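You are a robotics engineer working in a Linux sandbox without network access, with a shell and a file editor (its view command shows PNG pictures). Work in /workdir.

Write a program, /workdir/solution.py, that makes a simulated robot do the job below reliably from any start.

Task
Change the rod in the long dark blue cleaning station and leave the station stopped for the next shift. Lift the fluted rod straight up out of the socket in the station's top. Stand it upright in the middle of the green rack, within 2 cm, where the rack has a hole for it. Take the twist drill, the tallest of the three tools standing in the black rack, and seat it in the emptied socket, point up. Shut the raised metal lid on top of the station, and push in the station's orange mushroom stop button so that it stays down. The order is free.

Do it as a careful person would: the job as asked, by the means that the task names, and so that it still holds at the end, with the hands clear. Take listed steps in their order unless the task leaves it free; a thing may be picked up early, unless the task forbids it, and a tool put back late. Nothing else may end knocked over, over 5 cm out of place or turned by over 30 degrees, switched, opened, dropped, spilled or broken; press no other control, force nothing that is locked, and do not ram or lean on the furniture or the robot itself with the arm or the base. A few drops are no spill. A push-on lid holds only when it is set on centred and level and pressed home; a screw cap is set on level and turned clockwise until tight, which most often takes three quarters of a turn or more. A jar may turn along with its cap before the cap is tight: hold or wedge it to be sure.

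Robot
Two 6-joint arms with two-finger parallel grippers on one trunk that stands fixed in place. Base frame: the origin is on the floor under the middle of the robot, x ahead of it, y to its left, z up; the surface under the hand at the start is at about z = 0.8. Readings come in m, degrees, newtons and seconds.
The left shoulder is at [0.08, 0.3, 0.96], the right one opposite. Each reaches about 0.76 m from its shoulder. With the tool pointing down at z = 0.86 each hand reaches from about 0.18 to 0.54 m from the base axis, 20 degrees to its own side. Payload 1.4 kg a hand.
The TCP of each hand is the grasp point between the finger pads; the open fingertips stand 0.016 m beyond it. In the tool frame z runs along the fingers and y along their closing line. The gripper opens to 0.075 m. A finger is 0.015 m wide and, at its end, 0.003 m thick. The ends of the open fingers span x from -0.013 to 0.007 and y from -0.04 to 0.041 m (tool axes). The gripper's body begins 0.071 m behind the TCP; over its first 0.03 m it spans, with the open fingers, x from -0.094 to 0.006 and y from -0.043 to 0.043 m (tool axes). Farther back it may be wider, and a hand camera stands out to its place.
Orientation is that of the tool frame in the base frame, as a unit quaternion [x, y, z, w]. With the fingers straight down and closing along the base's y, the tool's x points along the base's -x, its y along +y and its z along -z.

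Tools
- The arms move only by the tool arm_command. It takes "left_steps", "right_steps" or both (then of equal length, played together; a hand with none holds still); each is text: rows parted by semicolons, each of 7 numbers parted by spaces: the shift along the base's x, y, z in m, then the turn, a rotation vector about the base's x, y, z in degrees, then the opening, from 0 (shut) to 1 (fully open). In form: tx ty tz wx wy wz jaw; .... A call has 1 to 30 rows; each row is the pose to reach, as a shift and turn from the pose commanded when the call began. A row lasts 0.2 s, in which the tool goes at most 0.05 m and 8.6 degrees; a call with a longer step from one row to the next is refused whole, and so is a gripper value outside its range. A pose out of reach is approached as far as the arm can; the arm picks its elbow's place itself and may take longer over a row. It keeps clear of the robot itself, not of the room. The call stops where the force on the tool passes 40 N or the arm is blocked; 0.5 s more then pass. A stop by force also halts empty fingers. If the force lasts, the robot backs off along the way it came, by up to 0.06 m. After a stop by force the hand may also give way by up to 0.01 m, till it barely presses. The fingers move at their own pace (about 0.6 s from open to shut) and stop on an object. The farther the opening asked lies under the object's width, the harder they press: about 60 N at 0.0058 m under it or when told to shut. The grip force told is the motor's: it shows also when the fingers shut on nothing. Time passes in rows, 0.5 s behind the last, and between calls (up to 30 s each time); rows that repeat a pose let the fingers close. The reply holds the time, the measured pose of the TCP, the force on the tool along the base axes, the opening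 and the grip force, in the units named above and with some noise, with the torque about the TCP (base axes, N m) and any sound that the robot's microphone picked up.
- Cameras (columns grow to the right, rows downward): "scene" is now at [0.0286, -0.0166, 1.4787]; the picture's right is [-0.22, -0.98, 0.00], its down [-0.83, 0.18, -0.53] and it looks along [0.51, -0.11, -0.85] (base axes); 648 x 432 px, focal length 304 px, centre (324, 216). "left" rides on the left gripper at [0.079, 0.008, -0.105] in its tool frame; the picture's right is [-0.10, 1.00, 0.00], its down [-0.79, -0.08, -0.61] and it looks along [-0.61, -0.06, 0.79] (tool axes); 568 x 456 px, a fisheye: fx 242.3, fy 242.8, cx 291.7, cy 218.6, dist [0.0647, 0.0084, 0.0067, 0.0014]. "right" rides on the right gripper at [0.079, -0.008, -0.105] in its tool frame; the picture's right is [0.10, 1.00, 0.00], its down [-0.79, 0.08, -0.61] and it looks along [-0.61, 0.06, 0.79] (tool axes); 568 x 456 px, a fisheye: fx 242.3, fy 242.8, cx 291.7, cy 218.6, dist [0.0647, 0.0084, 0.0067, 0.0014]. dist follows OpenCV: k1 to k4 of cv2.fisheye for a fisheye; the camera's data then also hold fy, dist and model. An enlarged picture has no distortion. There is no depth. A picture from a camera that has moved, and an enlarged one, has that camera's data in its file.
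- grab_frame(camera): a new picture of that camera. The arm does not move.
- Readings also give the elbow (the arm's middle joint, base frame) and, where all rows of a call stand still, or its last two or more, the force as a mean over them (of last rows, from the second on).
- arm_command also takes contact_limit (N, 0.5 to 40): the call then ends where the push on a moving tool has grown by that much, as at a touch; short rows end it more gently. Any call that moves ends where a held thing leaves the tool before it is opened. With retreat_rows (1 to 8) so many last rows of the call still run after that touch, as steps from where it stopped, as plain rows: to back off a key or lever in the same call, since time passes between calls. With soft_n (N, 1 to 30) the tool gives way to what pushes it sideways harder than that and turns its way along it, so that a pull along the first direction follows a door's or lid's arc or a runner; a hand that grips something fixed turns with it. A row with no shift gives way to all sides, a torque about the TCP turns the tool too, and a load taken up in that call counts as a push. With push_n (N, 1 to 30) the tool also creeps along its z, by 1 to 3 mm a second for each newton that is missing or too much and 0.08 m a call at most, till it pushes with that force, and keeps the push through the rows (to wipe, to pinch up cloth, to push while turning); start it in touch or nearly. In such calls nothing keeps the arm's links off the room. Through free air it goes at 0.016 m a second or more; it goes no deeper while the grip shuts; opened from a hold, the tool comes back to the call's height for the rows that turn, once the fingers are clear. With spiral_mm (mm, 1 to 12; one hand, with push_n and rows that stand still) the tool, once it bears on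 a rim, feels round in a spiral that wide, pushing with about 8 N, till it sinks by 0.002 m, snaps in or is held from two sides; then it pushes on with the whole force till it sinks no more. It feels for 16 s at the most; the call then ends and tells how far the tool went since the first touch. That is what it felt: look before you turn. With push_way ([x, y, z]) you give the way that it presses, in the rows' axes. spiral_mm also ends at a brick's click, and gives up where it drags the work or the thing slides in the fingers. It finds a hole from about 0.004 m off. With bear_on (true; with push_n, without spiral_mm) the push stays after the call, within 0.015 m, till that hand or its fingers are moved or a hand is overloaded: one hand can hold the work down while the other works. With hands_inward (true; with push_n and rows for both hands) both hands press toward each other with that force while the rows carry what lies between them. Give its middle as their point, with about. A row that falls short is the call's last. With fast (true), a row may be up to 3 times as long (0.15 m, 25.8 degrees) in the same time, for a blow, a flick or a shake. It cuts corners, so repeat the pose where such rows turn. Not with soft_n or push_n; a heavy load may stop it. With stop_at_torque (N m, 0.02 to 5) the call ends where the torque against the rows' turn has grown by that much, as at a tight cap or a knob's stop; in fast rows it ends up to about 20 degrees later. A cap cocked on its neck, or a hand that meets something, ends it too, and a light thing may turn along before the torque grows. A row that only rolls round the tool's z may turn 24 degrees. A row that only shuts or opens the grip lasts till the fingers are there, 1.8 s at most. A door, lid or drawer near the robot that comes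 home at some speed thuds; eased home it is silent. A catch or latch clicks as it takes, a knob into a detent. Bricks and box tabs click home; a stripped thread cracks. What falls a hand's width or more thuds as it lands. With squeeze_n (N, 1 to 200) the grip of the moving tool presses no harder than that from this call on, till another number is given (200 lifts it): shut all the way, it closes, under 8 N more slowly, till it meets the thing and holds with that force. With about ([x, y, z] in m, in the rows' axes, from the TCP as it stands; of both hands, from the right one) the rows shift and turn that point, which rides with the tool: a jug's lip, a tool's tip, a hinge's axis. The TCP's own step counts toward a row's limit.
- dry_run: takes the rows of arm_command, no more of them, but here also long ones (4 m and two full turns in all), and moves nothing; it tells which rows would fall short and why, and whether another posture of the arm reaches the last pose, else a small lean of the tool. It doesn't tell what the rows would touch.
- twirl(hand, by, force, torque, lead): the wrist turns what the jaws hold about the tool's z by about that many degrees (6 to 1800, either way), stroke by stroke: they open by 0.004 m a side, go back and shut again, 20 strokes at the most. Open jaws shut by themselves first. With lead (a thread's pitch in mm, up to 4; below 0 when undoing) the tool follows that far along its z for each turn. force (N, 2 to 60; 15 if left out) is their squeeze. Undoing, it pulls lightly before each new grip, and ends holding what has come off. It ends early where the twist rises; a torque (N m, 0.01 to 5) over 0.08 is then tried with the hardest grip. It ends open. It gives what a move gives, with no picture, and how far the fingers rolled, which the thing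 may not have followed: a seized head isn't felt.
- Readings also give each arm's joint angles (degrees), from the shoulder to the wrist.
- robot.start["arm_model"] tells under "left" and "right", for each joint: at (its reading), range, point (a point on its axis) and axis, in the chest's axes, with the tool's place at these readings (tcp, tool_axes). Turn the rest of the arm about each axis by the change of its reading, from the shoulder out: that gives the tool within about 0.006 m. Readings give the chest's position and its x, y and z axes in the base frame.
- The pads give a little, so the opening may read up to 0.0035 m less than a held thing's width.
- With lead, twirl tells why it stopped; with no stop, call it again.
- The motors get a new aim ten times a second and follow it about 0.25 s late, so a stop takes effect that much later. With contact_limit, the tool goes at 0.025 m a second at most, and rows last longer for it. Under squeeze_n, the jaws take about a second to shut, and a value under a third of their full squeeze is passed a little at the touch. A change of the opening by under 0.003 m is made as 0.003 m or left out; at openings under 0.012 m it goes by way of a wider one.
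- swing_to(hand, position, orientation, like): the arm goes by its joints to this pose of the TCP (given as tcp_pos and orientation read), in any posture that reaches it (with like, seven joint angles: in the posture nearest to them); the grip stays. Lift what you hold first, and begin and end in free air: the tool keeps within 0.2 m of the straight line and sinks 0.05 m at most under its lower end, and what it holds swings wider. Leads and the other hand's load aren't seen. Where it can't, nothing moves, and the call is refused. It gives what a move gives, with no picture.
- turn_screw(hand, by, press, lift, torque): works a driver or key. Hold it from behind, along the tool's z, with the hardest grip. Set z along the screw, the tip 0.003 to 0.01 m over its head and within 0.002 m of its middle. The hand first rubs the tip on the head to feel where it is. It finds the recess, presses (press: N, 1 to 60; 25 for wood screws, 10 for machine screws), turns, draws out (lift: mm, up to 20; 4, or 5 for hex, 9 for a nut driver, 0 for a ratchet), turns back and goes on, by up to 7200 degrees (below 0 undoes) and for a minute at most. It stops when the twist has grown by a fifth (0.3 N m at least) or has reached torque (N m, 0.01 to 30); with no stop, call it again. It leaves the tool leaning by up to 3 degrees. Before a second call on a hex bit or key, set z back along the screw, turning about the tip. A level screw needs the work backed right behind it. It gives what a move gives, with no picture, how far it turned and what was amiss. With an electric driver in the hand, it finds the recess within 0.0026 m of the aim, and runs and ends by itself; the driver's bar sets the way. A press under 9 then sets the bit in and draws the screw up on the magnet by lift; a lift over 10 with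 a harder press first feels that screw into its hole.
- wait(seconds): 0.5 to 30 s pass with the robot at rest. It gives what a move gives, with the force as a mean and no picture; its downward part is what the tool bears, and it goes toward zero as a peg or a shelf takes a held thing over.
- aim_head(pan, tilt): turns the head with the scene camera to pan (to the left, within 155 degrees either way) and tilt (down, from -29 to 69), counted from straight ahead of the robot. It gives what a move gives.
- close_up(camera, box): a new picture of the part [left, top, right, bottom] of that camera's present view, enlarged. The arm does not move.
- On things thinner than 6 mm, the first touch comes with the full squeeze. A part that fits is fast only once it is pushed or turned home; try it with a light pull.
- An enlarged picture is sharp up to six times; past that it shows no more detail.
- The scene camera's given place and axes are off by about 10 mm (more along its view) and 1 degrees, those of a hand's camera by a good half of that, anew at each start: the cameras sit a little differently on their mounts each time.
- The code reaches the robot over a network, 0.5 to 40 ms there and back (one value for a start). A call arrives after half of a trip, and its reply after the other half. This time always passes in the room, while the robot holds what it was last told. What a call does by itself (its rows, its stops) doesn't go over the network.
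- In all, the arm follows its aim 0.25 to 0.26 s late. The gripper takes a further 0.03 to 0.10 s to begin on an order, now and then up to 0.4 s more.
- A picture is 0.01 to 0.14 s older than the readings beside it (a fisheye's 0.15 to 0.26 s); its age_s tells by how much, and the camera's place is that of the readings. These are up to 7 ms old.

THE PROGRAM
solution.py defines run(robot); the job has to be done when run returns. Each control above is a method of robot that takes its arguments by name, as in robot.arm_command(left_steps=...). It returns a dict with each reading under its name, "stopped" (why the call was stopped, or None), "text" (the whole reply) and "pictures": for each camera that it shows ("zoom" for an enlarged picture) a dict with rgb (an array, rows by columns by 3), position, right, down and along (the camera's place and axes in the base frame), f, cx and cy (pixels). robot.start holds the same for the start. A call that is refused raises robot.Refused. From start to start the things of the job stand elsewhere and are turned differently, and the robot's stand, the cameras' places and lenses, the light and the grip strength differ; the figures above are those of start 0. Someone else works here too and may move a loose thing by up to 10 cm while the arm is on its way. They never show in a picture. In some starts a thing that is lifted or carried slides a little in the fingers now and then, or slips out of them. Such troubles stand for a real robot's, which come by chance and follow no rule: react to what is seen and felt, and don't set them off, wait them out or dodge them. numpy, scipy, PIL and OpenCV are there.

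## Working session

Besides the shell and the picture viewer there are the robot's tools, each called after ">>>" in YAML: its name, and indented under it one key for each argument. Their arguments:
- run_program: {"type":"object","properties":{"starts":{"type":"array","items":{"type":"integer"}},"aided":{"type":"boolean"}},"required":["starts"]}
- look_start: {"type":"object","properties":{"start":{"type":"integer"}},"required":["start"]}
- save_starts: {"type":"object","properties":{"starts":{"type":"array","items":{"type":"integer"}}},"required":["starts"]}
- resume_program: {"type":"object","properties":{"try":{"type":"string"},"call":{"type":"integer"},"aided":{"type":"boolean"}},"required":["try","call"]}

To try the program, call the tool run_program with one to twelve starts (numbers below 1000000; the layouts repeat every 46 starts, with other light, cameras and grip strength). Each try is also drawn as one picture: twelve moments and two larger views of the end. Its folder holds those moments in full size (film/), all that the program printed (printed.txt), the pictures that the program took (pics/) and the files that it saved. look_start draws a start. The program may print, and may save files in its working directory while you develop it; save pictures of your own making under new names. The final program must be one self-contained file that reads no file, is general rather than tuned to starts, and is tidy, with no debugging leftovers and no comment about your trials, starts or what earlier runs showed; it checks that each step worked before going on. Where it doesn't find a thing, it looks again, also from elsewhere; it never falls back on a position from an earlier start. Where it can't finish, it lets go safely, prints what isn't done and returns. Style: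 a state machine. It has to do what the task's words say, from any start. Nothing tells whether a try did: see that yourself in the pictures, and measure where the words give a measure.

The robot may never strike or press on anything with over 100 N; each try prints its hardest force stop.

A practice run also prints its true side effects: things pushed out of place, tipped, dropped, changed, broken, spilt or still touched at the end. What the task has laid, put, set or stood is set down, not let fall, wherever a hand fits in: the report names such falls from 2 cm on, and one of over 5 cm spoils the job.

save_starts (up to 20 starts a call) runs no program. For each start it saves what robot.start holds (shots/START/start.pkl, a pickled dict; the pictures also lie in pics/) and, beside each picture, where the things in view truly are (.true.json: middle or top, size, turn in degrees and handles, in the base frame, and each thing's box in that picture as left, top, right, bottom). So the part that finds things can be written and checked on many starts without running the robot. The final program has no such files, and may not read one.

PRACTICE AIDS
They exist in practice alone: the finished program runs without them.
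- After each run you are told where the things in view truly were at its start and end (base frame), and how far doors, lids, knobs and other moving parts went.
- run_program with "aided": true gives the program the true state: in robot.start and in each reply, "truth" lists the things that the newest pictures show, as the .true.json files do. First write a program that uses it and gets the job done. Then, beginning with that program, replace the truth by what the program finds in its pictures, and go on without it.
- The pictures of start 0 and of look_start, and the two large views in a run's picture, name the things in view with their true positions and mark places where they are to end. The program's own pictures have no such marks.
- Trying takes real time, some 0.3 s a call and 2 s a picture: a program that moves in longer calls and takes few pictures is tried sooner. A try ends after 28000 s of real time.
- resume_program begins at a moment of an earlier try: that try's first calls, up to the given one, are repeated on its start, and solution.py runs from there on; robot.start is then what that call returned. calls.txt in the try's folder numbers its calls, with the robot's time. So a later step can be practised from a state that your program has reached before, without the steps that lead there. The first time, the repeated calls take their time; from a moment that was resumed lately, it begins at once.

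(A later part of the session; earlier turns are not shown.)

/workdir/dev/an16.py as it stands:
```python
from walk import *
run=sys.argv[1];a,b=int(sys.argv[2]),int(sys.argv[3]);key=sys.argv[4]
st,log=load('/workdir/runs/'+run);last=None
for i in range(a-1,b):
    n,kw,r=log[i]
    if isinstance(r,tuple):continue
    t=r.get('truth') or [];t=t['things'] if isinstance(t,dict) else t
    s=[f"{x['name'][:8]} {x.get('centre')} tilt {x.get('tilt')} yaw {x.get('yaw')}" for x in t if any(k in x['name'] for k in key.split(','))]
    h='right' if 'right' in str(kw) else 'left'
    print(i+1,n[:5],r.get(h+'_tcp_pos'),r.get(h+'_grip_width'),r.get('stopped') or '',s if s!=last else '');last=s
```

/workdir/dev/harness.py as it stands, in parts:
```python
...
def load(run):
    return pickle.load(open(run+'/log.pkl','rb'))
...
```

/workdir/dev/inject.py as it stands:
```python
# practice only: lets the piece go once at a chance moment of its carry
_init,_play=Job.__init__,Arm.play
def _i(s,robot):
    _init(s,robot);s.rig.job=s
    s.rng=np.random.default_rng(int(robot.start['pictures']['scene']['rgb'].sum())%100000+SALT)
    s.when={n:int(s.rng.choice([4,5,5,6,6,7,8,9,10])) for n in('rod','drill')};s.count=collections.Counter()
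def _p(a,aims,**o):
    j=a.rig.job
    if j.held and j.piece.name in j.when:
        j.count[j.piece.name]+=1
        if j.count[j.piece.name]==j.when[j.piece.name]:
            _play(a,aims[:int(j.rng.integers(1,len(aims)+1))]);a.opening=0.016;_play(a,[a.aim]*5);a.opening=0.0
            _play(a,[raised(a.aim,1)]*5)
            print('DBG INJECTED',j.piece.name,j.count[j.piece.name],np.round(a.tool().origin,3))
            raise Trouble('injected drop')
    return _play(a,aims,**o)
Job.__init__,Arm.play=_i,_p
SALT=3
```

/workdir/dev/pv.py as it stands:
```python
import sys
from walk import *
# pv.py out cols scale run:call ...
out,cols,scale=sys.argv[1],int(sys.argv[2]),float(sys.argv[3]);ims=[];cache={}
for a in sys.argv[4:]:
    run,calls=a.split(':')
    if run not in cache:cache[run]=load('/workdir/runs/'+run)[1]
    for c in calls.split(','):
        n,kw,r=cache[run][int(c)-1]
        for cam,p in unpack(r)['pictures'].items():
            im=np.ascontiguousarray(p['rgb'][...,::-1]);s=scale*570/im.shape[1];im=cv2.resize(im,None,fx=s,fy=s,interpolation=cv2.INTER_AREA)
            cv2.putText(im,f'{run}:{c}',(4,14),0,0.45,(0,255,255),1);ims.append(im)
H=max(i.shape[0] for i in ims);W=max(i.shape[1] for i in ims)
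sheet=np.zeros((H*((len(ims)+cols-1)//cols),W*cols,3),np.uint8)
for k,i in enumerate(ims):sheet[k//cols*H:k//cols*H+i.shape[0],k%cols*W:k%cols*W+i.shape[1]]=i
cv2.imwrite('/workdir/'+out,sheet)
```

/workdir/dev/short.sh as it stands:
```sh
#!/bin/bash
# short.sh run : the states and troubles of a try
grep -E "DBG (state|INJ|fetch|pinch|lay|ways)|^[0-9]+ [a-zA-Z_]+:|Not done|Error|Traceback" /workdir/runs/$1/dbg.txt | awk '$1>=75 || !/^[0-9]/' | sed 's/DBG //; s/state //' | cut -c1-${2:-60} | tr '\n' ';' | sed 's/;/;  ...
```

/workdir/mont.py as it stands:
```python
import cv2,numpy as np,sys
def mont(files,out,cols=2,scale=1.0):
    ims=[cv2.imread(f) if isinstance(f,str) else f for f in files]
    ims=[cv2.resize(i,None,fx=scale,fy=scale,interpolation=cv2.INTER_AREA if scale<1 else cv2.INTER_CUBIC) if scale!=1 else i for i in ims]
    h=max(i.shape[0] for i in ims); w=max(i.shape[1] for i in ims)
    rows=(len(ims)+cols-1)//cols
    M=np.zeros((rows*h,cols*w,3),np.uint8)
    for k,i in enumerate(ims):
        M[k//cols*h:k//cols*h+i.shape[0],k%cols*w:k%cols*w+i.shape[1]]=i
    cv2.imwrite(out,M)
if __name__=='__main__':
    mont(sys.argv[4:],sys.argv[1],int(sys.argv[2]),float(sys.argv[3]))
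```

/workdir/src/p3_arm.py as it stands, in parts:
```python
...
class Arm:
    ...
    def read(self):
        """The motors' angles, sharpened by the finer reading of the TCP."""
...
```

>>> run_program:
  starts: [27,33,5,11,16,21,36,40]
  aided: true

```text
start 27: the program ran to its end; ended at 833 s after 504 calls; force stops 1, the hardest at 40 N; side effects: task rod tipped; task rod was dropped, not set down; picture: runs/041_start27/film.png
truly, at the start (base frame, m): fluted ball-nose rod middle [0.742, 0.061, 0.906], turned 0.0 degrees; finished rod rack middle [0.29, 0.073, 0.817], turned -78.0 degrees; carbide drill middle [0.259, -0.119, 0.852], turned 141.0 degrees; station rod socket top [0.742, 0.061, 0.856], turned 0.0 degrees; demagnetiser lid middle [0.764, 0.01, 0.946], turned to 105.0 degrees (shut 0.0, open 105.0); station emergency stop middle [0.696, -0.337, 0.899], slid to 0.0 (shut 0.0, open 0.006); thick end mill middle [0.344, 0.348, 0.81], turned -90.0 degrees; red rod tray middle [0.344, 0.36, 0.808], turned 0.0 degrees; green rod tray middle [0.344, 0.22, 0.808], turned 0.0 degrees; grey rod tray middle [0.535, -0.32, 0.808], turned 0.0 degrees; carbide rod blank middle [0.535, -0.358, 0.809], turned -90.0 degrees; short end mill middle [0.297, -0.119, 0.844], turned -125.0 degrees; incoming rod rack middle [0.259, -0.1, 0.817], turned 0.0 degrees; short end mill middle [0.221, -0.081, 0.844], turned 47.0 degrees; short end mill middle [0.261, 0.028, 0.844], turned -78.0 degrees
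truly, at the end (base frame, m): fluted ball-nose rod middle [0.768, 0.024, 0.883], turned 33.0 degrees; finished rod rack middle [0.29, 0.073, 0.817], turned -78.0 degrees; carbide drill middle [0.259, -0.119, 0.852], turned 141.0 degrees; station rod socket top [0.742, 0.061, 0.856], turned 0.0 degrees; demagnetiser lid middle [0.764, -0.073, 0.874], turned to -0.0 degrees (shut 0.0, open 105.0); station emergency stop middle [0.696, -0.337, 0.893], slid to 0.006 (shut 0.0, open 0.006)
truly, parts that move: demagnetiser lid turns from 0 (shut) to 105 (open) degrees: 105 at the start, -0 to 105 on the way, -0 at the end; station emergency stop slides from 0 (shut) to 6 (open) mm: 0 at the start, 0 to 6 on the way, 6 at the end; station power selector turns from 0 (shut) to 60 (open) degrees: 60 at the start, 60 to 60 on the way, 60 at the end; gauge lifting lever slides from 0 (shut) to 22 (open) mm: -0 at the start, -0 to -0 on the way, -0 at the end; blow button slides from 0 (shut) to 4 (open) mm: -0 at the start, -0 to -0 on the way, -0 at the end; stop button slides from 0 (shut) to 4 (open) mm: -0 at the start, -0 to -0 on the way, -0 at the end; demag button slides from 0 (shut) to 4 (open) mm: -0 at the start, -0 to -0 on the way, -0 at the end; reset button slides from 0 (shut) to 4 (open) mm: -0 at the start, -0 to -0 on the way, -0 at the end
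take_piece: injected drop
fetch_piece: the fingers missed the rod
fetch_piece: the fingers missed the rod
fetch_piece: the fingers missed the rod
fetch_piece: the fingers missed the rod
fetch_piece: the fingers missed the rod
fetch_piece: the fingers missed the rod
fetch_piece: the rod was not made out where it lies
fetch_piece: the rod was not made out where it lies
fetch_piece: the rod was not made out where it lies
fetch_piece: the fingers missed the rod
fetch_piece: the rod was not made out where it lies
fetch_piece: the rod was not made out where it lies
fetch_piece: the rod was not made out where it lies
fetch_piece: the rod was not made out where it lies
seek_piece: the rod was not found on the bench
seek_piece: the rod was not found on the bench
seek_piece: the rod was not found on the bench
Not done: the rod is not in the green rack.
Not done: the drill is not in the socket.

start 33: the program ran to its end; ended at 498 s after 332 calls; force stops 0; side effects: task rod was dropped, not set down; fluted ball-nose rod was let fall 6 cm into its place; picture: runs/041_start33/film.png
truly, at the start (base frame, m): fluted ball-nose rod middle [0.742, 0.311, 0.906], turned 0.0 degrees; finished rod rack middle [0.342, 0.294, 0.817], turned -50.0 degrees; carbide drill middle [0.45, 0.085, 0.852], turned 141.0 degrees; station rod socket top [0.742, 0.311, 0.856], turned 0.0 degrees; demagnetiser lid middle [0.764, 0.26, 0.946], turned to 105.0 degrees (shut 0.0, open 105.0); station emergency stop middle [0.696, -0.087, 0.899], slid to 0.0 (shut 0.0, open 0.006); short end mill middle [0.337, 0.24, 0.844], turned -50.0 degrees; short end mill middle [0.412, 0.123, 0.844], turned 47.0 degrees; green rod tray middle [0.535, 0.424, 0.808], turned 0.0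 degrees; incoming rod rack middle [0.45, 0.104, 0.817], turned 0.0 degrees; short end mill middle [0.488, 0.085, 0.844], turned -125.0 degrees; carbide rod blank middle [0.535, -0.108, 0.809], turned -90.0 degrees; grey rod tray middle [0.535, -0.07, 0.808], turned 0.0 degrees; thick end mill middle [0.535, 0.552, 0.81], turned -90.0 degrees; red rod tray middle [0.535, 0.564, 0.808], turned 0.0 degrees; tube cap middle [0.5, -0.615, 0.901], turned 0.0 degrees
truly, at the end (base frame, m): fluted ball-nose rod middle [0.345, 0.293, 0.858], turned -62.0 degrees; finished rod rack middle [0.346, 0.293, 0.817], turned -50.0 degrees; carbide drill middle [0.742, 0.311, 0.901], turned 99.0 degrees; station rod socket top [0.742, 0.311, 0.856], turned 0.0 degrees; demagnetiser lid middle [0.764, 0.177, 0.874], turned to -0.0 degrees (shut 0.0, open 105.0); station emergency stop middle [0.696, -0.087, 0.893], slid to 0.006 (shut 0.0, open 0.006)
truly, parts that move: demagnetiser lid turns from 0 (shut) to 105 (open) degrees: 105 at the start, -0 to 105 on the way, -0 at the end; station emergency stop slides from 0 (shut) to 6 (open) mm: 0 at the start, 0 to 6 on the way, 6 at the end; gauge lifting lever slides from 0 (shut) to 22 (open) mm: -0 at the start, -0 to -0 on the way, -0 at the end; station power selector turns from 0 (shut) to 60 (open) degrees: 60 at the start, 60 to 60 on the way, 60 at the end; blow button slides from 0 (shut) to 4 (open) mm: -0 at the start, -0 to -0 on the way, -0 at the end; demag button slides from 0 (shut) to 4 (open) mm: -0 at the start, -0 to -0 on the way, -0 at the end; reset button slides from 0 (shut) to 4 (open) mm: -0 at the start, -0 to -0 on the way, -0 at the end; stop button slides from 0 (shut) to 4 (open) mm: -0 at the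 start, -0 to -0 on the way, -0 at the end
set_piece: injected drop
take_piece: injected drop

start 5: the program ran to its end; ended at 427 s after 288 calls; force stops 0; side effects: none; picture: runs/041_start5/film.png
truly, at the start (base frame, m): fluted ball-nose rod middle [0.742, 0.461, 0.906], turned 0.0 degrees; finished rod rack middle [0.339, 0.482, 0.817], turned -78.0 degrees; carbide drill middle [0.45, 0.245, 0.852], turned 141.0 degrees; demagnetiser lid middle [0.764, 0.41, 0.946], turned to 105.0 degrees (shut 0.0, open 105.0); station emergency stop middle [0.696, 0.063, 0.899], slid to 0.0 (shut 0.0, open 0.006); short end mill middle [0.412, 0.283, 0.844], turned 47.0 degrees; incoming rod rack middle [0.45, 0.264, 0.817], turned 0.0 degrees; short end mill middle [0.488, 0.245, 0.844], turned -125.0 degrees; short end mill middle [0.31, 0.437, 0.844], turned -78.0 degrees; tube cap middle [0.5, -0.465, 0.901], turned 0.0 degrees; packing tube middle [0.5, -0.465, 0.85], turned 0.0 degrees; tube cap middle [0.55, -0.465, 0.901], turned 0.0 degrees; packing tube middle [0.55, -0.465, 0.85], turned 0.0 degrees; tube stand middle [0.55, -0.465, 0.82], turned 0.0 degrees; tube cap middle [0.6, -0.465, 0.901], turned 0.0 degrees; packing tube middle [0.6, -0.465, 0.85], turned 0.0 degrees
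truly, at the end (base frame, m): fluted ball-nose rod middle [0.339, 0.482, 0.858], turned -30.0 degrees; finished rod rack middle [0.339, 0.482, 0.817], turned -78.0 degrees; carbide drill middle [0.742, 0.461, 0.901], turned -106.0 degrees; station rod socket top [0.742, 0.461, 0.856], turned 0.0 degrees; demagnetiser lid middle [0.764, 0.327, 0.874], turned to -0.0 degrees (shut 0.0, open 105.0); station emergency stop middle [0.696, 0.063, 0.893], slid to 0.006 (shut 0.0, open 0.006); short end mill middle [0.31, 0.437, 0.844], turned -78.0 degrees
truly, parts that move: demagnetiser lid turns from 0 (shut) to 105 (open) degrees: 105 at the start, -0 to 105 on the way, -0 at the end; station emergency stop slides from 0 (shut) to 6 (open) mm: 0 at the start, 0 to 6 on the way, 6 at the end; gauge lifting lever slides from 0 (shut) to 22 (open) mm: -0 at the start, -0 to -0 on the way, -0 at the end; station power selector turns from 0 (shut) to 60 (open) degrees: 60 at the start, 60 to 60 on the way, 60 at the end; stop button slides from 0 (shut) to 4 (open) mm: -0 at the start, -0 to -0 on the way, -0 at the end; blow button slides from 0 (shut) to 4 (open) mm: -0 at the start, -0 to -0 on the way, -0 at the end; reset button slides from 0 (shut) to 4 (open) mm: -0 at the start, -0 to -0 on the way, -0 at the end; demag button slides from 0 (shut) to 4 (open) mm: -0 at the start, -0 to -0 on the way, -0 at the end
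set_piece: injected drop
set_piece: injected drop

start 11: the program ran to its end; ended at 504 s after 337 calls; force stops 0; side effects: task rod was dropped, not set down; fluted ball-nose rod was let fall 10 cm into its place; picture: runs/041_start11/film.png
truly, at the start (base frame, m): fluted ball-nose rod middle [0.742, 0.061, 0.906], turned 0.0 degrees; finished rod rack middle [0.349, 0.056, 0.817], turned -98.0 degrees; carbide drill middle [0.45, -0.184, 0.852], turned 141.0 degrees; station rod socket top [0.742, 0.061, 0.856], turned 0.0 degrees; demagnetiser lid middle [0.764, 0.01, 0.946], turned to 105.0 degrees (shut 0.0, open 105.0); station emergency stop middle [0.696, -0.337, 0.899], slid to 0.0 (shut 0.0, open 0.006); short end mill middle [0.488, -0.184, 0.844], turned -125.0 degrees; incoming rod rack middle [0.45, -0.165, 0.817], turned 0.0 degrees; short end mill middle [0.412, -0.146, 0.844], turned 47.0 degrees; grey rod tray middle [0.535, -0.32, 0.808], turned 0.0 degrees; thick end mill middle [0.535, 0.283, 0.81], turned -90.0 degrees; red rod tray middle [0.535, 0.295, 0.808], turned 0.0 degrees; carbide rod blank middle [0.535, -0.358, 0.809], turned -90.0 degrees; green rod tray middle [0.535, 0.155, 0.808], turned 0.0 degrees; short end mill middle [0.306, 0.024, 0.844], turned -98.0 degrees
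truly, at the end (base frame, m): fluted ball-nose rod middle [0.351, 0.054, 0.858], turned -73.0 degrees; finished rod rack middle [0.352, 0.054, 0.817], turned -98.0 degrees; carbide drill middle [0.742, 0.061, 0.901], turned -166.0 degrees; station rod socket top [0.742, 0.061, 0.856], turned 0.0 degrees; demagnetiser lid middle [0.764, -0.073, 0.874], turned to -0.0 degrees (shut 0.0, open 105.0); station emergency stop middle [0.696, -0.337, 0.893], slid to 0.006 (shut 0.0, open 0.006)
truly, parts that move: demagnetiser lid turns from 0 (shut) to 105 (open) degrees: 105 at the start, -0 to 105 on the way, -0 at the end; station emergency stop slides from 0 (shut) to 6 (open) mm: 0 at the start, 0 to 6 on the way, 6 at the end; station power selector turns from 0 (shut) to 60 (open) degrees: 60 at the start, 60 to 60 on the way, 60 at the end; gauge lifting lever slides from 0 (shut) to 22 (open) mm: -0 at the start, -0 to -0 on the way, -0 at the end; blow button slides from 0 (shut) to 4 (open) mm: -0 at the start, -0 to -0 on the way, -0 at the end; stop button slides from 0 (shut) to 4 (open) mm: -0 at the start, -0 to -0 on the way, -0 at the end; demag button slides from 0 (shut) to 4 (open) mm: -0 at the start, -0 to -0 on the way, -0 at the end; reset button slides from 0 (shut) to 4 (open) mm: -0 at the start, -0 to -0 on the way, -0 at the end
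set_piece: injected drop
take_piece: injected drop
take_piece: the left arm was stopped: stopped in row 5 (left hand): the held thing left the tool; the commanded pose is now the measured one

start 16: the program ran to its end; ended at 424 s after 264 calls; force stops 0; side effects: none; picture: runs/041_start16/film.png
truly, at the start (base frame, m): fluted ball-nose rod middle [0.742, 0.061, 0.906], turned 0.0 degrees; finished rod rack middle [0.26, 0.119, 0.817], turned -156.0 degrees; carbide drill middle [0.362, -0.119, 0.852], turned 141.0 degrees; station rod socket top [0.742, 0.061, 0.856], turned 0.0 degrees; demagnetiser lid middle [0.764, 0.01, 0.946], turned to 105.0 degrees (shut 0.0, open 105.0); station emergency stop middle [0.696, -0.337, 0.899], slid to 0.0 (shut 0.0, open 0.006); thick end mill middle [0.447, 0.348, 0.81], turned -90.0 degrees; red rod tray middle [0.447, 0.36, 0.808], turned 0.0 degrees; green rod tray middle [0.447, 0.22, 0.808], turned 0.0 degrees; grey rod tray middle [0.535, -0.32, 0.808], turned 0.0 degrees; carbide rod blank middle [0.535, -0.358, 0.809], turned -90.0 degrees; short end mill middle [0.4, -0.119, 0.844], turned -125.0 degrees; incoming rod rack middle [0.362, -0.1, 0.817], turned 0.0 degrees; short end mill middle [0.324, -0.081, 0.844], turned 47.0 degrees; short end mill middle [0.21, 0.138, 0.844], turned -156.0 degrees
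truly, at the end (base frame, m): fluted ball-nose rod middle [0.261, 0.117, 0.858], turned -118.0 degrees; finished rod rack middle [0.261, 0.117, 0.817], turned -156.0 degrees; carbide drill middle [0.726, 0.061, 0.919], turned -115.0 degrees; station rod socket top [0.742, 0.061, 0.856], turned 0.0 degrees; demagnetiser lid middle [0.764, -0.073, 0.874], turned to -0.0 degrees (shut 0.0, open 105.0); station emergency stop middle [0.696, -0.337, 0.893], slid to 0.006 (shut 0.0, open 0.006)
truly, parts that move: demagnetiser lid turns from 0 (shut) to 105 (open) degrees: 105 at the start, -0 to 105 on the way, -0 at the end; station emergency stop slides from 0 (shut) to 6 (open) mm: 0 at the start, 0 to 6 on the way, 6 at the end; station power selector turns from 0 (shut) to 60 (open) degrees: 60 at the start, 60 to 60 on the way, 60 at the end; gauge lifting lever slides from 0 (shut) to 22 (open) mm: -0 at the start, -0 to -0 on the way, -0 at the end; blow button slides from 0 (shut) to 4 (open) mm: -0 at the start, -0 to -0 on the way, -0 at the end; stop button slides from 0 (shut) to 4 (open) mm: -0 at the start, -0 to -0 on the way, -0 at the end; demag button slides from 0 (shut) to 4 (open) mm: -0 at the start, -0 to -0 on the way, -0 at the end; reset button slides from 0 (shut) to 4 (open) mm: -0 at the start, -0 to -0 on the way, -0 at the end
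set_piece: injected drop
set_piece: injected drop

start 21: the program ran to its end; ended at 693 s after 460 calls; force stops 1, the hardest at 40 N; side effects: none; picture: runs/041_start21/film.png
truly, at the start (base frame, m): fluted ball-nose rod middle [0.742, 0.261, 0.906], turned 0.0 degrees; finished rod rack middle [0.455, 0.275, 0.817], turned -93.0 degrees; carbide drill middle [0.351, 0.081, 0.852], turned 141.0 degrees; station rod socket top [0.742, 0.261, 0.856], turned 0.0 degrees; demagnetiser lid middle [0.764, 0.21, 0.946], turned to 105.0 degrees (shut 0.0, open 105.0); station emergency stop middle [0.696, -0.137, 0.899], slid to 0.0 (shut 0.0, open 0.006); short end mill middle [0.415, 0.239, 0.844], turned -93.0 degrees; green rod tray middle [0.436, 0.42, 0.808], turned 0.0 degrees; short end mill middle [0.313, 0.119, 0.844], turned 47.0 degrees; carbide rod blank middle [0.535, -0.158, 0.809], turned -90.0 degrees; incoming rod rack middle [0.351, 0.1, 0.817], turned 0.0 degrees; short end mill middle [0.389, 0.081, 0.844], turned -125.0 degrees; grey rod tray middle [0.535, -0.12, 0.808], turned 0.0 degrees; thick end mill middle [0.436, 0.548, 0.81], turned -90.0 degrees; red rod tray middle [0.436, 0.56, 0.808], turned 0.0 degrees; gauge lifting lever middle [0.675, -0.56, 0.876], slid to -0.0 (shut 0.0, open 0.022)
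truly, at the end (base frame, m): fluted ball-nose rod middle [0.461, 0.274, 0.858], turned 50.0 degrees; finished rod rack middle [0.461, 0.274, 0.817], turned -93.0 degrees; carbide drill middle [0.742, 0.261, 0.901], turned 77.0 degrees; station rod socket top [0.742, 0.261, 0.856], turned 0.0 degrees; demagnetiser lid middle [0.764, 0.127, 0.874], turned to -0.0 degrees (shut 0.0, open 105.0); station emergency stop middle [0.696, -0.137, 0.893], slid to 0.006 (shut 0.0, open 0.006)
truly, parts that move: demagnetiser lid turns from 0 (shut) to 105 (open) degrees: 105 at the start, -0 to 105 on the way, -0 at the end; station emergency stop slides from 0 (shut) to 6 (open) mm: 0 at the start, 0 to 6 on the way, 6 at the end; gauge lifting lever slides from 0 (shut) to 22 (open) mm: -0 at the start, -0 to -0 on the way, -0 at the end; station power selector turns from 0 (shut) to 60 (open) degrees: 60 at the start, 60 to 60 on the way, 60 at the end; blow button slides from 0 (shut) to 4 (open) mm: -0 at the start, -0 to -0 on the way, -0 at the end; demag button slides from 0 (shut) to 4 (open) mm: -0 at the start, -0 to -0 on the way, -0 at the end; reset button slides from 0 (shut) to 4 (open) mm: -0 at the start, -0 to -0 on the way, -0 at the end
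take_piece: the socket was lost from view
set_piece: injected drop
fetch_piece: the rod was not made out where it lies
take_piece: injected drop
set_piece: the socket was lost from view

start 36: the program ran to its end; ended at 834 s after 495 calls; force stops 0; side effects: task rod was dropped, not set down; drill was dropped, not set down; picture: runs/041_start36/film.png
truly, at the start (base frame, m): fluted ball-nose rod middle [0.742, 0.061, 0.906], turned 0.0 degrees; finished rod rack middle [0.338, 0.073, 0.817], turned -173.0 degrees; carbide drill middle [0.316, -0.119, 0.852], turned 141.0 degrees; station rod socket top [0.742, 0.061, 0.856], turned 0.0 degrees; demagnetiser lid middle [0.764, 0.01, 0.946], turned to 105.0 degrees (shut 0.0, open 105.0); station emergency stop middle [0.696, -0.337, 0.899], slid to 0.0 (shut 0.0, open 0.006); thick end mill middle [0.401, 0.348, 0.81], turned -90.0 degrees; red rod tray middle [0.401, 0.36, 0.808], turned 0.0 degrees; green rod tray middle [0.401, 0.22, 0.808], turned 0.0 degrees; grey rod tray middle [0.535, -0.32, 0.808], turned 0.0 degrees; carbide rod blank middle [0.535, -0.358, 0.809], turned -90.0 degrees; short end mill middle [0.354, -0.119, 0.844], turned -125.0 degrees; short end mill middle [0.296, 0.106, 0.844], turned -173.0 degrees; incoming rod rack middle [0.316, -0.1, 0.817], turned 0.0 degrees; short end mill middle [0.278, -0.081, 0.844], turned 47.0 degrees
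truly, at the end (base frame, m): fluted ball-nose rod middle [0.338, 0.073, 0.858], turned -4.0 degrees; finished rod rack middle [0.339, 0.073, 0.817], turned -173.0 degrees; carbide drill middle [0.742, 0.061, 0.901], turned 171.0 degrees; station rod socket top [0.742, 0.061, 0.856], turned 0.0 degrees; demagnetiser lid middle [0.764, -0.073, 0.874], turned to -0.0 degrees (shut 0.0, open 105.0); station emergency stop middle [0.696, -0.337, 0.893], slid to 0.006 (shut 0.0, open 0.006)
truly, parts that move: demagnetiser lid turns from 0 (shut) to 105 (open) degrees: 105 at the start, -0 to 105 on the way, -0 at the end; station emergency stop slides from 0 (shut) to 6 (open) mm: 0 at the start, 0 to 6 on the way, 6 at the end; station power selector turns from 0 (shut) to 60 (open) degrees: 60 at the start, 60 to 60 on the way, 60 at the end; gauge lifting lever slides from 0 (shut) to 22 (open) mm: -0 at the start, -0 to -0 on the way, -0 at the end; blow button slides from 0 (shut) to 4 (open) mm: -0 at the start, -0 to -0 on the way, -0 at the end; stop button slides from 0 (shut) to 4 (open) mm: -0 at the start, -0 to -0 on the way, -0 at the end; demag button slides from 0 (shut) to 4 (open) mm: -0 at the start, -0 to -0 on the way, -0 at the end; reset button slides from 0 (shut) to 4 (open) mm: -0 at the start, -0 to -0 on the way, -0 at the end
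set_piece: injected drop
fetch_piece: the rod was not made out where it lies
fetch_piece: the rod was not made out where it lies
fetch_piece: the rod was not made out where it lies
fetch_piece: the fingers missed the rod
set_piece: injected drop
fetch_piece: the fingers missed the drill

start 40: the program ran to its end; ended at 805 s after 566 calls; force stops 2, the hardest at 40 N; side effects: none; picture: runs/041_start40/film.png
truly, at the start (base frame, m): fluted ball-nose rod middle [0.742, 0.211, 0.906], turned 0.0 degrees; finished rod rack middle [0.389, 0.223, 0.817], turned -15.0 degrees; carbide drill middle [0.322, 0.031, 0.852], turned 141.0 degrees; station rod socket top [0.742, 0.211, 0.856], turned 0.0 degrees; demagnetiser lid middle [0.764, 0.16, 0.946], turned to 105.0 degrees (shut 0.0, open 105.0); station emergency stop middle [0.696, -0.187, 0.899], slid to 0.0 (shut 0.0, open 0.006); green rod tray middle [0.407, 0.37, 0.808], turned 0.0 degrees; short end mill middle [0.416, 0.176, 0.844], turned -15.0 degrees; carbide rod blank middle [0.535, -0.208, 0.809], turned -90.0 degrees; grey rod tray middle [0.535, -0.17, 0.808], turned 0.0 degrees; thick end mill middle [0.407, 0.498, 0.81], turned -90.0 degrees; red rod tray middle [0.407, 0.51, 0.808], turned 0.0 degrees; short end mill middle [0.284, 0.069, 0.844], turned 47.0 degrees; incoming rod rack middle [0.322, 0.05, 0.817], turned 0.0 degrees; short end mill middle [0.36, 0.031, 0.844], turned -125.0 degrees; gauge lifting lever middle [0.675, -0.61, 0.876], slid to -0.0 (shut 0.0, open 0.022)
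truly, at the end (base frame, m): fluted ball-nose rod middle [0.391, 0.224, 0.858], turned 74.0 degrees; finished rod rack middle [0.391, 0.223, 0.817], turned -15.0 degrees; carbide drill middle [0.742, 0.211, 0.901], turned 71.0 degrees; station rod socket top [0.742, 0.211, 0.856], turned 0.0 degrees; demagnetiser lid middle [0.764, 0.077, 0.874], turned to -0.0 degrees (shut 0.0, open 105.0); station emergency stop middle [0.696, -0.187, 0.893], slid to 0.006 (shut 0.0, open 0.006)
truly, parts that move: demagnetiser lid turns from 0 (shut) to 105 (open) degrees: 105 at the start, -0 to 105 on the way, -0 at the end; station emergency stop slides from 0 (shut) to 6 (open) mm: 0 at the start, 0 to 6 on the way, 6 at the end; gauge lifting lever slides from 0 (shut) to 22 (open) mm: -0 at the start, -0 to -0 on the way, -0 at the end; station power selector turns from 0 (shut) to 60 (open) degrees: 60 at the start, 60 to 60 on the way, 60 at the end; blow button slides from 0 (shut) to 4 (open) mm: -0 at the start, -0 to -0 on the way, -0 at the end; demag button slides from 0 (shut) to 4 (open) mm: -0 at the start, -0 to -0 on the way, -0 at the end; reset button slides from 0 (shut) to 4 (open) mm: -0 at the start, -0 to -0 on the way, -0 at the end; stop button slides from 0 (shut) to 4 (open) mm: -0 at the start, -0 to -0 on the way, -0 at the end
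set_piece: injected drop
fetch_piece: the fingers missed the rod
set_piece: the hole of the green rack was not found
set_piece: injected drop
fetch_piece: the fingers missed the drill
fetch_piece: the fingers missed the drill
```

```bash
cd /workdir/dev; rm inject.py; grep -l "dropped" ../runs/*/report.txt ../runs/*/*.txt 2>/dev/null | head -30; ls ../runs/041_start36; bash short.sh 041_start36 48 | cut -c1-2500; echo; bash short.sh 041_start16 60; tail -12 ../runs/041_start16/dbg.txt | cut -c1-150
```

```text
calls.txt
dbg.txt
film
film.png
log.pkl
pics
printed.txt
prog.py
solution.py
76 take_piece; 94 set_piece; 101 INJECTED rod 9 [0.323 0.11  1.04 ]; 101 set_piece: injected drop; 101 find_piece; 112 seek_piece; 125 ways 0.258 -0.69 0 [(10, [[0.211, 0.112, 0.8; 125 fetch_piece; 125 fetch 8.7 left False [0.227 0.112 0.875] [-3; 130 fetch_piece: the rod was not made out where ; 130 seek_piece; 143 ways 0.266 -0.76 1 [(9, [[0.211, 0.112, 0.80; 143 fetch_piece; 143 fetch 9.3 left False [0.224 0.115 0.86 ] [-4; 148 fetch_piece: the rod was not made out where ; 148 seek_piece; 161 ways 0.276 -0.34 2 [(9, [[0.212, 0.112, 0.80; 161 fetch_piece; 161 fetch 9.3 left False [0.225 0.115 0.86 ] [-4; 166 fetch_piece: the rod was not made out where ; 166 seek_piece; 179 ways 0.294 0.72 3 [(7, [[0.211, 0.102, 0.808; 179 fetch_piece; 179 fetch 8.0 left False [0.228 0.096 0.87 ] [-2; 184 fetch 9.4 left False [0.215 0.098 0.817] [-6; 188 fetch 9.4 left False [0.217 0.097 0.817] [34; 194 pinch 0.009 [-1.1  2.  -3.3]; 196 lay_piece; 196 lay 24.9 [[0.507, 0.019, 0.806], [0.525, 0.1; 204 seek_piece; 217 ways 0.318 1.78 0 [(3, [[0.524, 0.114, 0.806; 217 fetch_piece; 217 fetch 15.3 left True [0.505 0.052 0.818] [54; 222 fetch 13.2 left True [0.506 0.054 0.818] [54; 225 fetch 13.2 left True [0.506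 0.054 0.818] [54; 233 pinch 0.0 [11.7  4.1  8.5]; 235 fetch_piece: the fingers missed the rod; 237 seek_piece; 251 ways 0.277 -1.98 1 [(0, [[0.493, 0.027, 0.80; 251 fetch_piece; 251 fetch 14.2 left True [0.502 0.041 0.818] [79; 256 fetch 14.2 left True [0.506 0.039 0.818] [79; 259 fetch 14.2 left True [0.505 0.039 0.818] [79; 265 pinch 0.009 [-0.9  1.1 -3.4]; 267 set_piece; 300 find_piece; 305 next_part; 305 choose_drill; 321 take_piece; 337 set_piece; 341 INJECTED drill 7 [ 0.357 -0.132  1.083]; 341 set_piece: injected drop; 341 find_piece; 345 seek_piece; 358 ways 0.147 0.05 0 [(2, [[0.325, -0.11, 0.837; 358 fetch_piece; 358 fetch 8.4 left False [ 0.337 -0.118  0.85 ] ; 363 fetch 10.5 left False [ 0.339 -0.116  0.89 ]; 366 fetch 10.5 left False [ 0.343 -0.119  0.89 ]; 372 pinch 0.0 [ -1.2   0.8 -11.6]; 374 fetch_piece: the fingers missed the drill; 376 seek_piece; 389 ways 0.146 0.22 1 [(2, [[0.325, -0.11, 0.837; 389 fetch_piece; 389 fetch 8.4 left False [ 0.337 -0.118  0.85 ] ; 394 fetch 9.9 left False [ 0.359 -0.132  0.891] ; 397 fetch 9.9 left False [ 0.357 -0.134  0.891] ; 403 pinch 0.009 [  1.    0.6 -13.5]; 405 lay_piece; 405 lay 26.3 [[0.509, -0.039, 0.805], [0.524, 0.; 414 seek_piece; 427 ways 0.287 -1.6 0 [(5, [[0.529, 0.056, 0.805; 427 fetch_piece; 427 fetc

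76 take_piece; 93 set_piece; 96 INJECTED rod 6 [0.44  0.06  1.055]; 96 set_piece: injected drop; 96 find_piece; 100 seek_piece; 113 ways 0.33 2.36 0 [(1, [[0.476, 0.035, 0.806], [0.559, -0; 113 fetch_piece; 113 fetch 9.2 left False [0.512 0.011 0.818] [ 43.   0. -11.; 118 fetch 9.2 left False [0.513 0.016 0.818] [ 43.   0. -11.; 121 fetch 9.2 left False [0.51  0.018 0.818] [ 43.   0. -11.; 127 pinch 0.0088 [ 2.7  1.8 -5.2]; 129 lay_piece; 129 lay 25.1 [[0.255, 0.26, 0.806], [0.305, 0.347, 0.806]] [; 137 seek_piece; 150 ways 0.315 2.53 0 [(0, [[0.267, 0.254, 0.806], [0.32, 0.; 150 fetch_piece; 150 fetch 19.0 left True [0.302 0.31  0.818] [54.  0. 39.] [; 154 fetch 19.0 left True [0.291 0.324 0.818] [54.  0. 39.] [; 157 fetch 19.0 left True [0.291 0.325 0.818] [54.  0. 39.] [; 163 pinch 0.0088 [-2.2  0.5 -6.9]; 165 set_piece; 210 find_piece; 214 next_part; 214 choose_drill; 230 take_piece; 246 set_piece; 255 INJECTED drill 9 [0.733 0.066 0.986]; 255 set_piece: injected drop; 255 find_piece; 261 next_part; 261 finish; 
255 set_piece: injected drop
255 DBG state find_piece
257 DBG round 0.01255 0.6 [-1.4 -1.1  1.4]
257 DBG round 0.01255 0.17 [ 16.4  -9.4 -18.7]
257 DBG round 0.01255 0.24 [ 24.  -15.2 -30.1]
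259 DBG round 0.01255 0.75 [0.9 1.6 0.5]
259 DBG round 0.01255 0.36 [-59.2  20.7  22.2]
259 DBG round 0.01255 0.46 [-29.9   9.8  12.2]
260 DBG round 0.01255 0.71 [ 2.2  0.8 -0.2]
261 DBG stands [0.99 0.79] 0.79
261 DBG state next_part
261 DBG state finish
```

```bash
cd /workdir/dev; grep -E "DBG (pushed|INJ)" ../runs/041_start36/dbg.txt; python3 an16.py 041_start36 99 112 "fluted" | cut -c1-200 | awk '/tilt|stopped/'; python3 an16.py 041_start36 194 206 "fluted" | cut -c1-200 | awk '/tilt|stopped/';  python3 an16.py 041_start36 292 300 "fluted" | cut -c1-200 | awk '/tilt|stopped/'; echo drill;  python3 an16.py 041_start36 339 346 "drill" | cut -c1-200 | awk '/tilt|stopped/'; python3 an16.py 041_start36 403 414 "drill" | cut -c1-200 | awk '/tilt|stopped/'; grep -h "INJ" ../runs/04[01]*/dbg.txt /dev/null -H | sed 's/..\/runs\///; s/\/dbg.txt//; s/DBG INJECTED//' | tr '\n' ';'
```

```text
101 DBG INJECTED rod 9 [0.323 0.11  1.04 ]
296 DBG pushed [ -0.1   2.2 -26.3]
341 DBG INJECTED drill 7 [ 0.357 -0.132  1.083]
484 DBG pushed [  0.5   0.4 -19.5]
99 arm_c [0.3044, 0.1184, 1.0294] 0.009  ['fluted b [0.278, 0.107, 1.012] tilt 43 yaw 32.0']
100 arm_c [0.3043, 0.1175, 1.0292] 0.016  ['fluted b [0.193, 0.096, 0.835] tilt 51 yaw 106.0']
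194 arm_c [0.1976, 0.1068, 0.8176] 0.009  ['fluted b [0.21, 0.099, 0.805] tilt 90 yaw 102.0']
195 arm_c [0.1984, 0.1081, 0.8308] 0.009  ['fluted b [0.21, 0.099, 0.818] tilt 90 yaw 102.0']
196 arm_c [0.1965, 0.1087, 0.8908] 0.009  ['fluted b [0.208, 0.1, 0.877] tilt 90 yaw 102.0']
197 arm_c [0.4954, 0.0523, 0.8711] 0.009  ['fluted b [0.495, 0.057, 0.859] tilt 89 yaw 169.0']
198 arm_c [0.4909, 0.052, 0.8421] 0.009  ['fluted b [0.492, 0.058, 0.83] tilt 89 yaw 169.0']
199 arm_c [0.4914, 0.0521, 0.8382] 0.009  ['fluted b [0.492, 0.058, 0.826] tilt 89 yaw 168.0']
200 arm_c [0.4939, 0.0504, 0.8214] 0.009  ['fluted b [0.495, 0.057, 0.81] tilt 89 yaw 168.0']
201 arm_c [0.491, 0.0515, 0.8169] 0.009  ['fluted b [0.493, 0.058, 0.805] tilt 90 yaw 168.0']
202 arm_c [0.4919, 0.052, 0.8169] 0.016  ['fluted b [0.494, 0.058, 0.805] tilt 90 yaw 168.0']
292 arm_c [0.341, 0.083, 0.8971] 0.009  ['fluted b [0.341, 0.073, 0.867] tilt 3 yaw -4.0']
293 arm_c [0.3414, 0.0831, 0.8925] 0.009  ['fluted b [0.341, 0.073, 0.863] tilt 3 yaw -4.0']
294 arm_c [0.3415, 0.0832, 0.8905] 0.009  ['fluted b [0.341, 0.073, 0.861] tilt 3 yaw -4.0']
295 arm_c [0.3416, 0.083, 0.8879] 0.009  ['fluted b [0.341, 0.073, 0.858] tilt 3 yaw -4.0']
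297 arm_c [0.3408, 0.0835, 0.8879] 0.009  ['fluted b [0.34, 0.073, 0.858] tilt 3 yaw -4.0']
298 arm_c [0.3403, 0.0861, 0.8852] 0.0301  ['fluted b [0.338, 0.073, 0.858] tilt 0 yaw -4.0']
drill
339 arm_c [0.3422, -0.1245, 1.0536] 0.009  ['carbide  [0.333, -0.138, 1.027] tilt 6 yaw 141.0']
340 arm_c [0.3413, -0.1245, 1.0507] 0.016  ['carbide  [0.335, -0.139, 0.879] tilt 0 yaw 141.0']
341 arm_c [0.3447, -0.1284, 1.0679] 0.0  ['carbide  [0.335, -0.139, 0.878] tilt 0 yaw 141.0']
403 arm_c [0.3424, -0.1228, 0.8735] 0.009  ['carbide  [0.336, -0.138, 0.879] tilt 0 yaw 142.0']
404 arm_c [0.3422, -0.1215, 0.8861] 0.009  ['carbide  [0.335, -0.137, 0.89] tilt 1 yaw 142.0']
405 arm_c [0.343, -0.1215, 0.9475] 0.009  ['carbide  [0.336, -0.138, 0.952] tilt 1 yaw 142.0']
406 arm_c [0.4876, 0.0185, 0.9679] 0.009  ['carbide  [0.483, 0.012, 0.967] tilt 51 yaw -104.0']
407 arm_c [0.5016, 0.0227, 0.8704] 0.009  ['carbide  [0.496, 0.017, 0.868] tilt 50 yaw -89.0']
408 arm_c [0.5048, 0.0216, 0.8504] 0.009  ['carbide  [0.5, 0.015, 0.848] tilt 51 yaw -91.0']
409 arm_c [0.5041, 0.0221, 0.8368] 0.009  ['carbide  [0.499, 0.016, 0.835] tilt 51 yaw -91.0']
410 arm_c [0.5073, 0.0184, 0.8324] 0.009  ['carbide  [0.503, 0.012, 0.831] tilt 52 yaw -92.0']
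411 arm_c [0.5072, 0.017, 0.8313] 0.009  ['carbide  [0.503, 0.011, 0.831] tilt 53 yaw -92.0']
412 arm_c [0.5073, 0.0201, 0.8248] 0.016  ['carbide  [0.503, 0.009, 0.805] tilt 90 yaw -10.0']
040_start14:98  rod 6 [0.42  0.112 1.005];040_start14:259  drill 4 [ 0.439 -0.089  0.908];040_start19:98  rod 6 [0.328 0.187 0.996];040_start19:322  drill 4 [ 0.448 -0.054  0.916];040_start213:108  rod 5 [0.442 0.347 1.067];040_start213:257  drill 6 [0.329 0.136 0.971];040_start217:93  rod 4 [0.752 0.311 0.981];040_start217:583  drill 6 [0.45  0.081 0.967];040_start27:94  rod 5 [0.29  0.088 1.005];040_start3:106  rod 10 [0.289 0.099 0.928];040_start3:385  drill 10 [0.738 0.052 0.991];040_start33:106  rod 10 [0.354 0.293 0.944];040_start33:331  drill 10 [0.749 0.309 0.967];040_start9:102  rod 10 [0.407 0.261 0.961];040_start9:220  drill 9 [0.751 0.217 0.984];041_start11:96  rod 5 [0.388 0.073 1.008];041_start11:234  drill 4 [ 0.477 -0.178  0.939];041_start16:96  rod 6 [0.44  0.06  1.055];041_start16:255  drill 9 [0.733 0.066 0.986];041_start21:127  rod 9 [0.488 0.268 0.961];041_start21:315  drill 5 [0.38  0.083 0.947];041_start27:96  rod 4 [0.752 0.073 0.998];041_start33:103  rod 8 [0.356 0.301 0.966];041_start33:265  drill 4 [0.453 0.084 0.909];041_start36:101  rod 9 [0.323 0.11  1.04 ];041_start36:341  drill 7 [ 0.357 -0.132  1.083];041_start40:100  rod 6 [0.344 0.235 0.998];041_start40:436  drill 6 [0.315 0.03  0.966];041_start5:99  rod 10 [0.342 0.487 0.921];041_start5:170  drill 7 [0.68  0.402 1.114];
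```

```bash
cd /workdir/dev; cat c9.py; cat hk.py; python3 pv.py pics/m.png 3 0.75 041_start16:257,260,261 041_start36:343,344,345
```

```text
from c7 import *
neg={('029_start0',441),('033_start37',584)}
R=[]
for d in D:
    c=np.array(d['truth']['centre'])
    y=d['y'] or (d['truth']['tilt']<8 and (d['old'] or d['name']=='socket') and d['run']!='029_start4' and np.linalg.norm((c-d['mouth'])[:2])<0.045)
    eye=d['M'].local(d['v'].camera.origin);low=BORE*eye[2]/np.hypot(*eye[:2]);got=[]
    P.print=lambda *a:got.append(a)
    out=low<0.035 and Silhouette([d['v']],d['M'],low,low+0.013).stands()
    R.append((d['name'],y,out,got[0][1].sum() if got else 0,got[0][2] if got else 0,low))
    if out!=y:print(d['run'],d['i'],R[-1])
for n in('green rack','black rack','socket'):
    for y in(True,False):
        F=np.array([r[3:] for r in R if r[0]==n and r[1]==y]);s=slice(0,5) if y else slice(-5,None)
        print(n,y,len(F),'sum',np.sort(F[:,0])[s].round(2),'dark',np.sort(F[:,1])[s].round(2),'low',F[:,2].max().round(3))
# replays a run with its own program, calling hook(module, replay) first
from feet import *
class Done(BaseException):pass
def replay(run,hook,quiet=True):
    run='/workdir/runs/'+run;m=own(run);r=Replay(run);jobs=[]
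    J0=m.Job.__init__
    def init(s,robot):J0(s,robot);m.job=s
    m.Job.__init__=init
    if not quiet:m.print=lambda *a:print(r.i,*a)
    hook(m,r)
    try:m.run(r)
    except Done:pass
    except End as e:print('END',e)
    return m,r
def bgr(v):return np.ascontiguousarray(v.rgb[...,::-1].astype(np.uint8))
def dots(im,px,c=(0,0,255),r=1):
    for p in np.reshape(px,(-1,2)):
        if np.abs(p).max()<5000:cv2.circle(im,tuple(np.round(p*16).astype(int)),int(r*16),c,-1,cv2.LINE_AA,4)
    return im
def sheet(ims,cols,w=400,path='/workdir/pics/m.png'):
    ims=[cv2.resize(i,None,fx=w/i.shape[1],fy=w/i.shape[1],interpolation=cv2.INTER_AREA) for i in ims];H=max(i.shape[0] for i in ims)
    s=np.zeros((H*((len(ims)+cols-1)//cols),w*cols,3),np.uint8)
    for k,i in enumerate(ims):s[k//cols*H:k//cols*H+i.shape[0],k%cols*w:k%cols*w+i.shape[1]]=i
    cv2.imwrite(path,s)
```

View /workdir/pics/m.png

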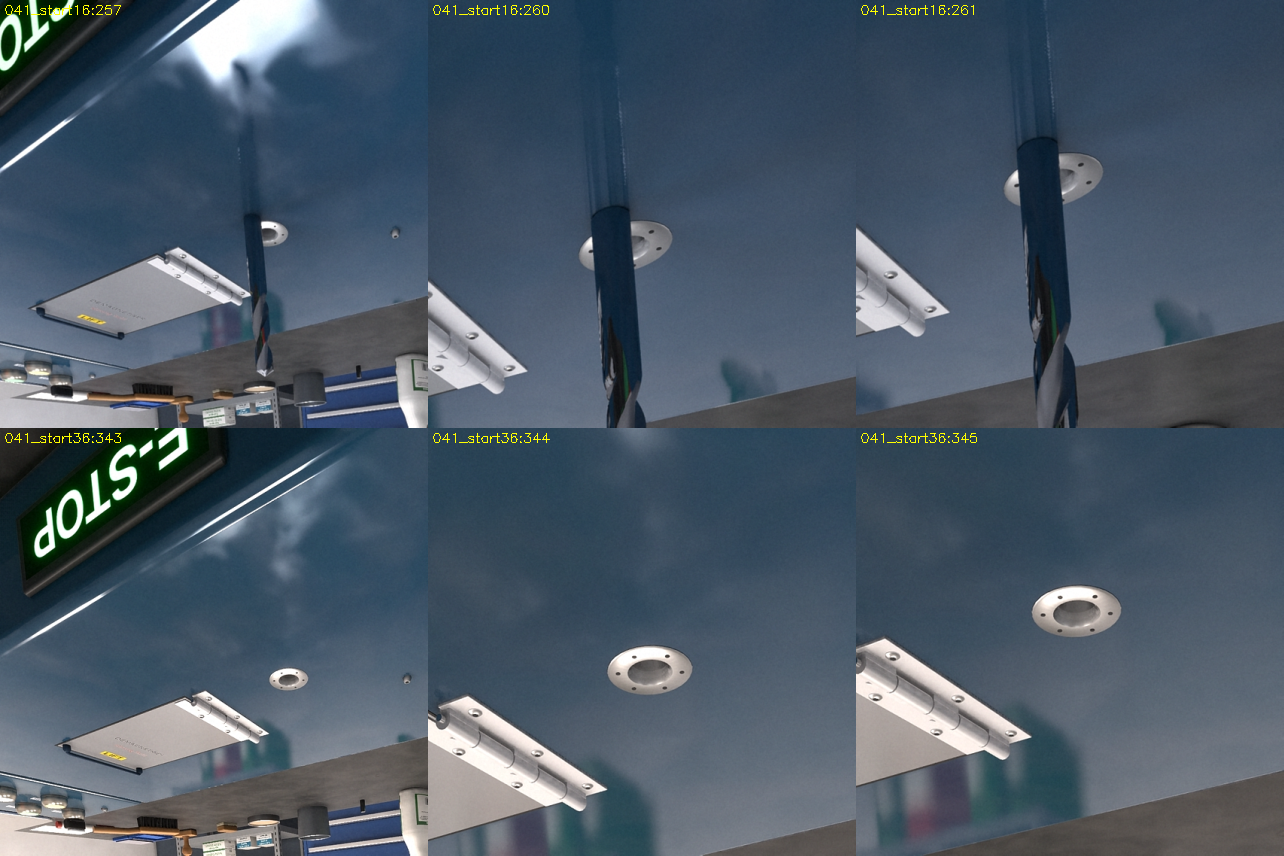

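```bash
cd /workdir/dev; cat > an32.py <<'E'
import glob
from walk import *
for d in sorted(glob.glob('/workdir/runs/0[2-4]*')):
    if not os.path.exists(d+'/dbg.txt') or not os.path.exists(d+'/log.pkl'):continue
    L=open(d+'/dbg.txt').read().splitlines()
    hits=[l for l in L if 'left the tool' in l and l[0].isdigit() and ('take_piece' in l or 'set_piece' in l)]
    if not hits:continue
    st,log=load(d)
    for l in hits:
        n=int(l.split()[0]);prev=[x for x in L if x[0].isdigit() and int(x.split()[0])<=n]
        key='drill' if any('choose_drill' in x for x in prev) else 'fluted'
        while n>1 and (isinstance(log[n-1][2],tuple) or 'left the tool' not in (log[n-1][2].get('stopped') or '')):n-=1
        tcp=log[n-1][2].get('left_tcp_pos');out=None
        for i in range(n-1,min(n+14,len(log))):
            r=log[i][2]
            if isinstance(r,tuple):continue
            t=r.get('truth') or [];t=t['things'] if isinstance(t,dict) else t
            for x in t:
                if key in x['name']:out=(x['centre'],x.get('tilt'))
            if out and i>n+1:break
        print(d[14:],l.split()[1][:4],key[:5],np.round(tcp,3),out)
E
python3 an32.py; ls -d ../runs/0[2-4]* | wc -l
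```

```text
023_start27 take flute [0.749 0.063 0.985] ([0.742, 0.06, 0.906], 0)
026_start17 take drill [ 0.343 -0.127  0.984] ([0.293, -0.115, 0.839], 90)
026_start23 take flute [0.744 0.209 1.037] ([0.816, 0.292, 0.879], 90)
027_start11 take drill [ 0.463 -0.179  0.979] ([0.428, -0.164, 0.864], 45)
027_start27 set_ drill [0.724 0.074 1.018] ([0.759, 0.093, 0.879], 90)
028_start11 take drill [ 0.463 -0.181  0.906] ([0.45, -0.185, 0.852], 0)
029_start0 set_ drill [ 0.544 -0.082  1.03 ] ([0.519, -0.097, 0.805], 90)
029_start0 set_ drill [0.738 0.066 1.01 ] ([0.787, 0.049, 0.879], 90)
031_start33 take flute [0.748 0.311 1.012] ([0.729, 0.314, 0.924], 0)
031_start33 take flute [0.75  0.31  1.015] ([0.703, 0.374, 0.879], 90)
032_start12 take drill [0.109 0.58  1.026] ([0.403, -0.281, 0.839], 90)
033_start117 take drill [0.433 0.134 0.907] ([0.433, 0.131, 0.852], 0)
037_start213 set_ flute [0.296 0.342 1.038] ([0.191, 0.207, 0.005], 90)
037_start217 set_ drill [0.706 0.284 1.099] ([0.387, 0.367, 0.805], 90)
037_start220 take drill [ 0.327 -0.115  0.898] ([0.316, -0.12, 0.852], 0)
039_start231 take drill [ 0.377 -0.115  0.913] ([0.367, -0.119, 0.852], 0)
040_start33 set_ drill [ 0.444 -0.061  0.917] ([0.458, -0.053, 0.805], 90)
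041_start11 take drill [ 0.46  -0.175  0.9  ] ([0.45, -0.184, 0.852], 0)
134
```

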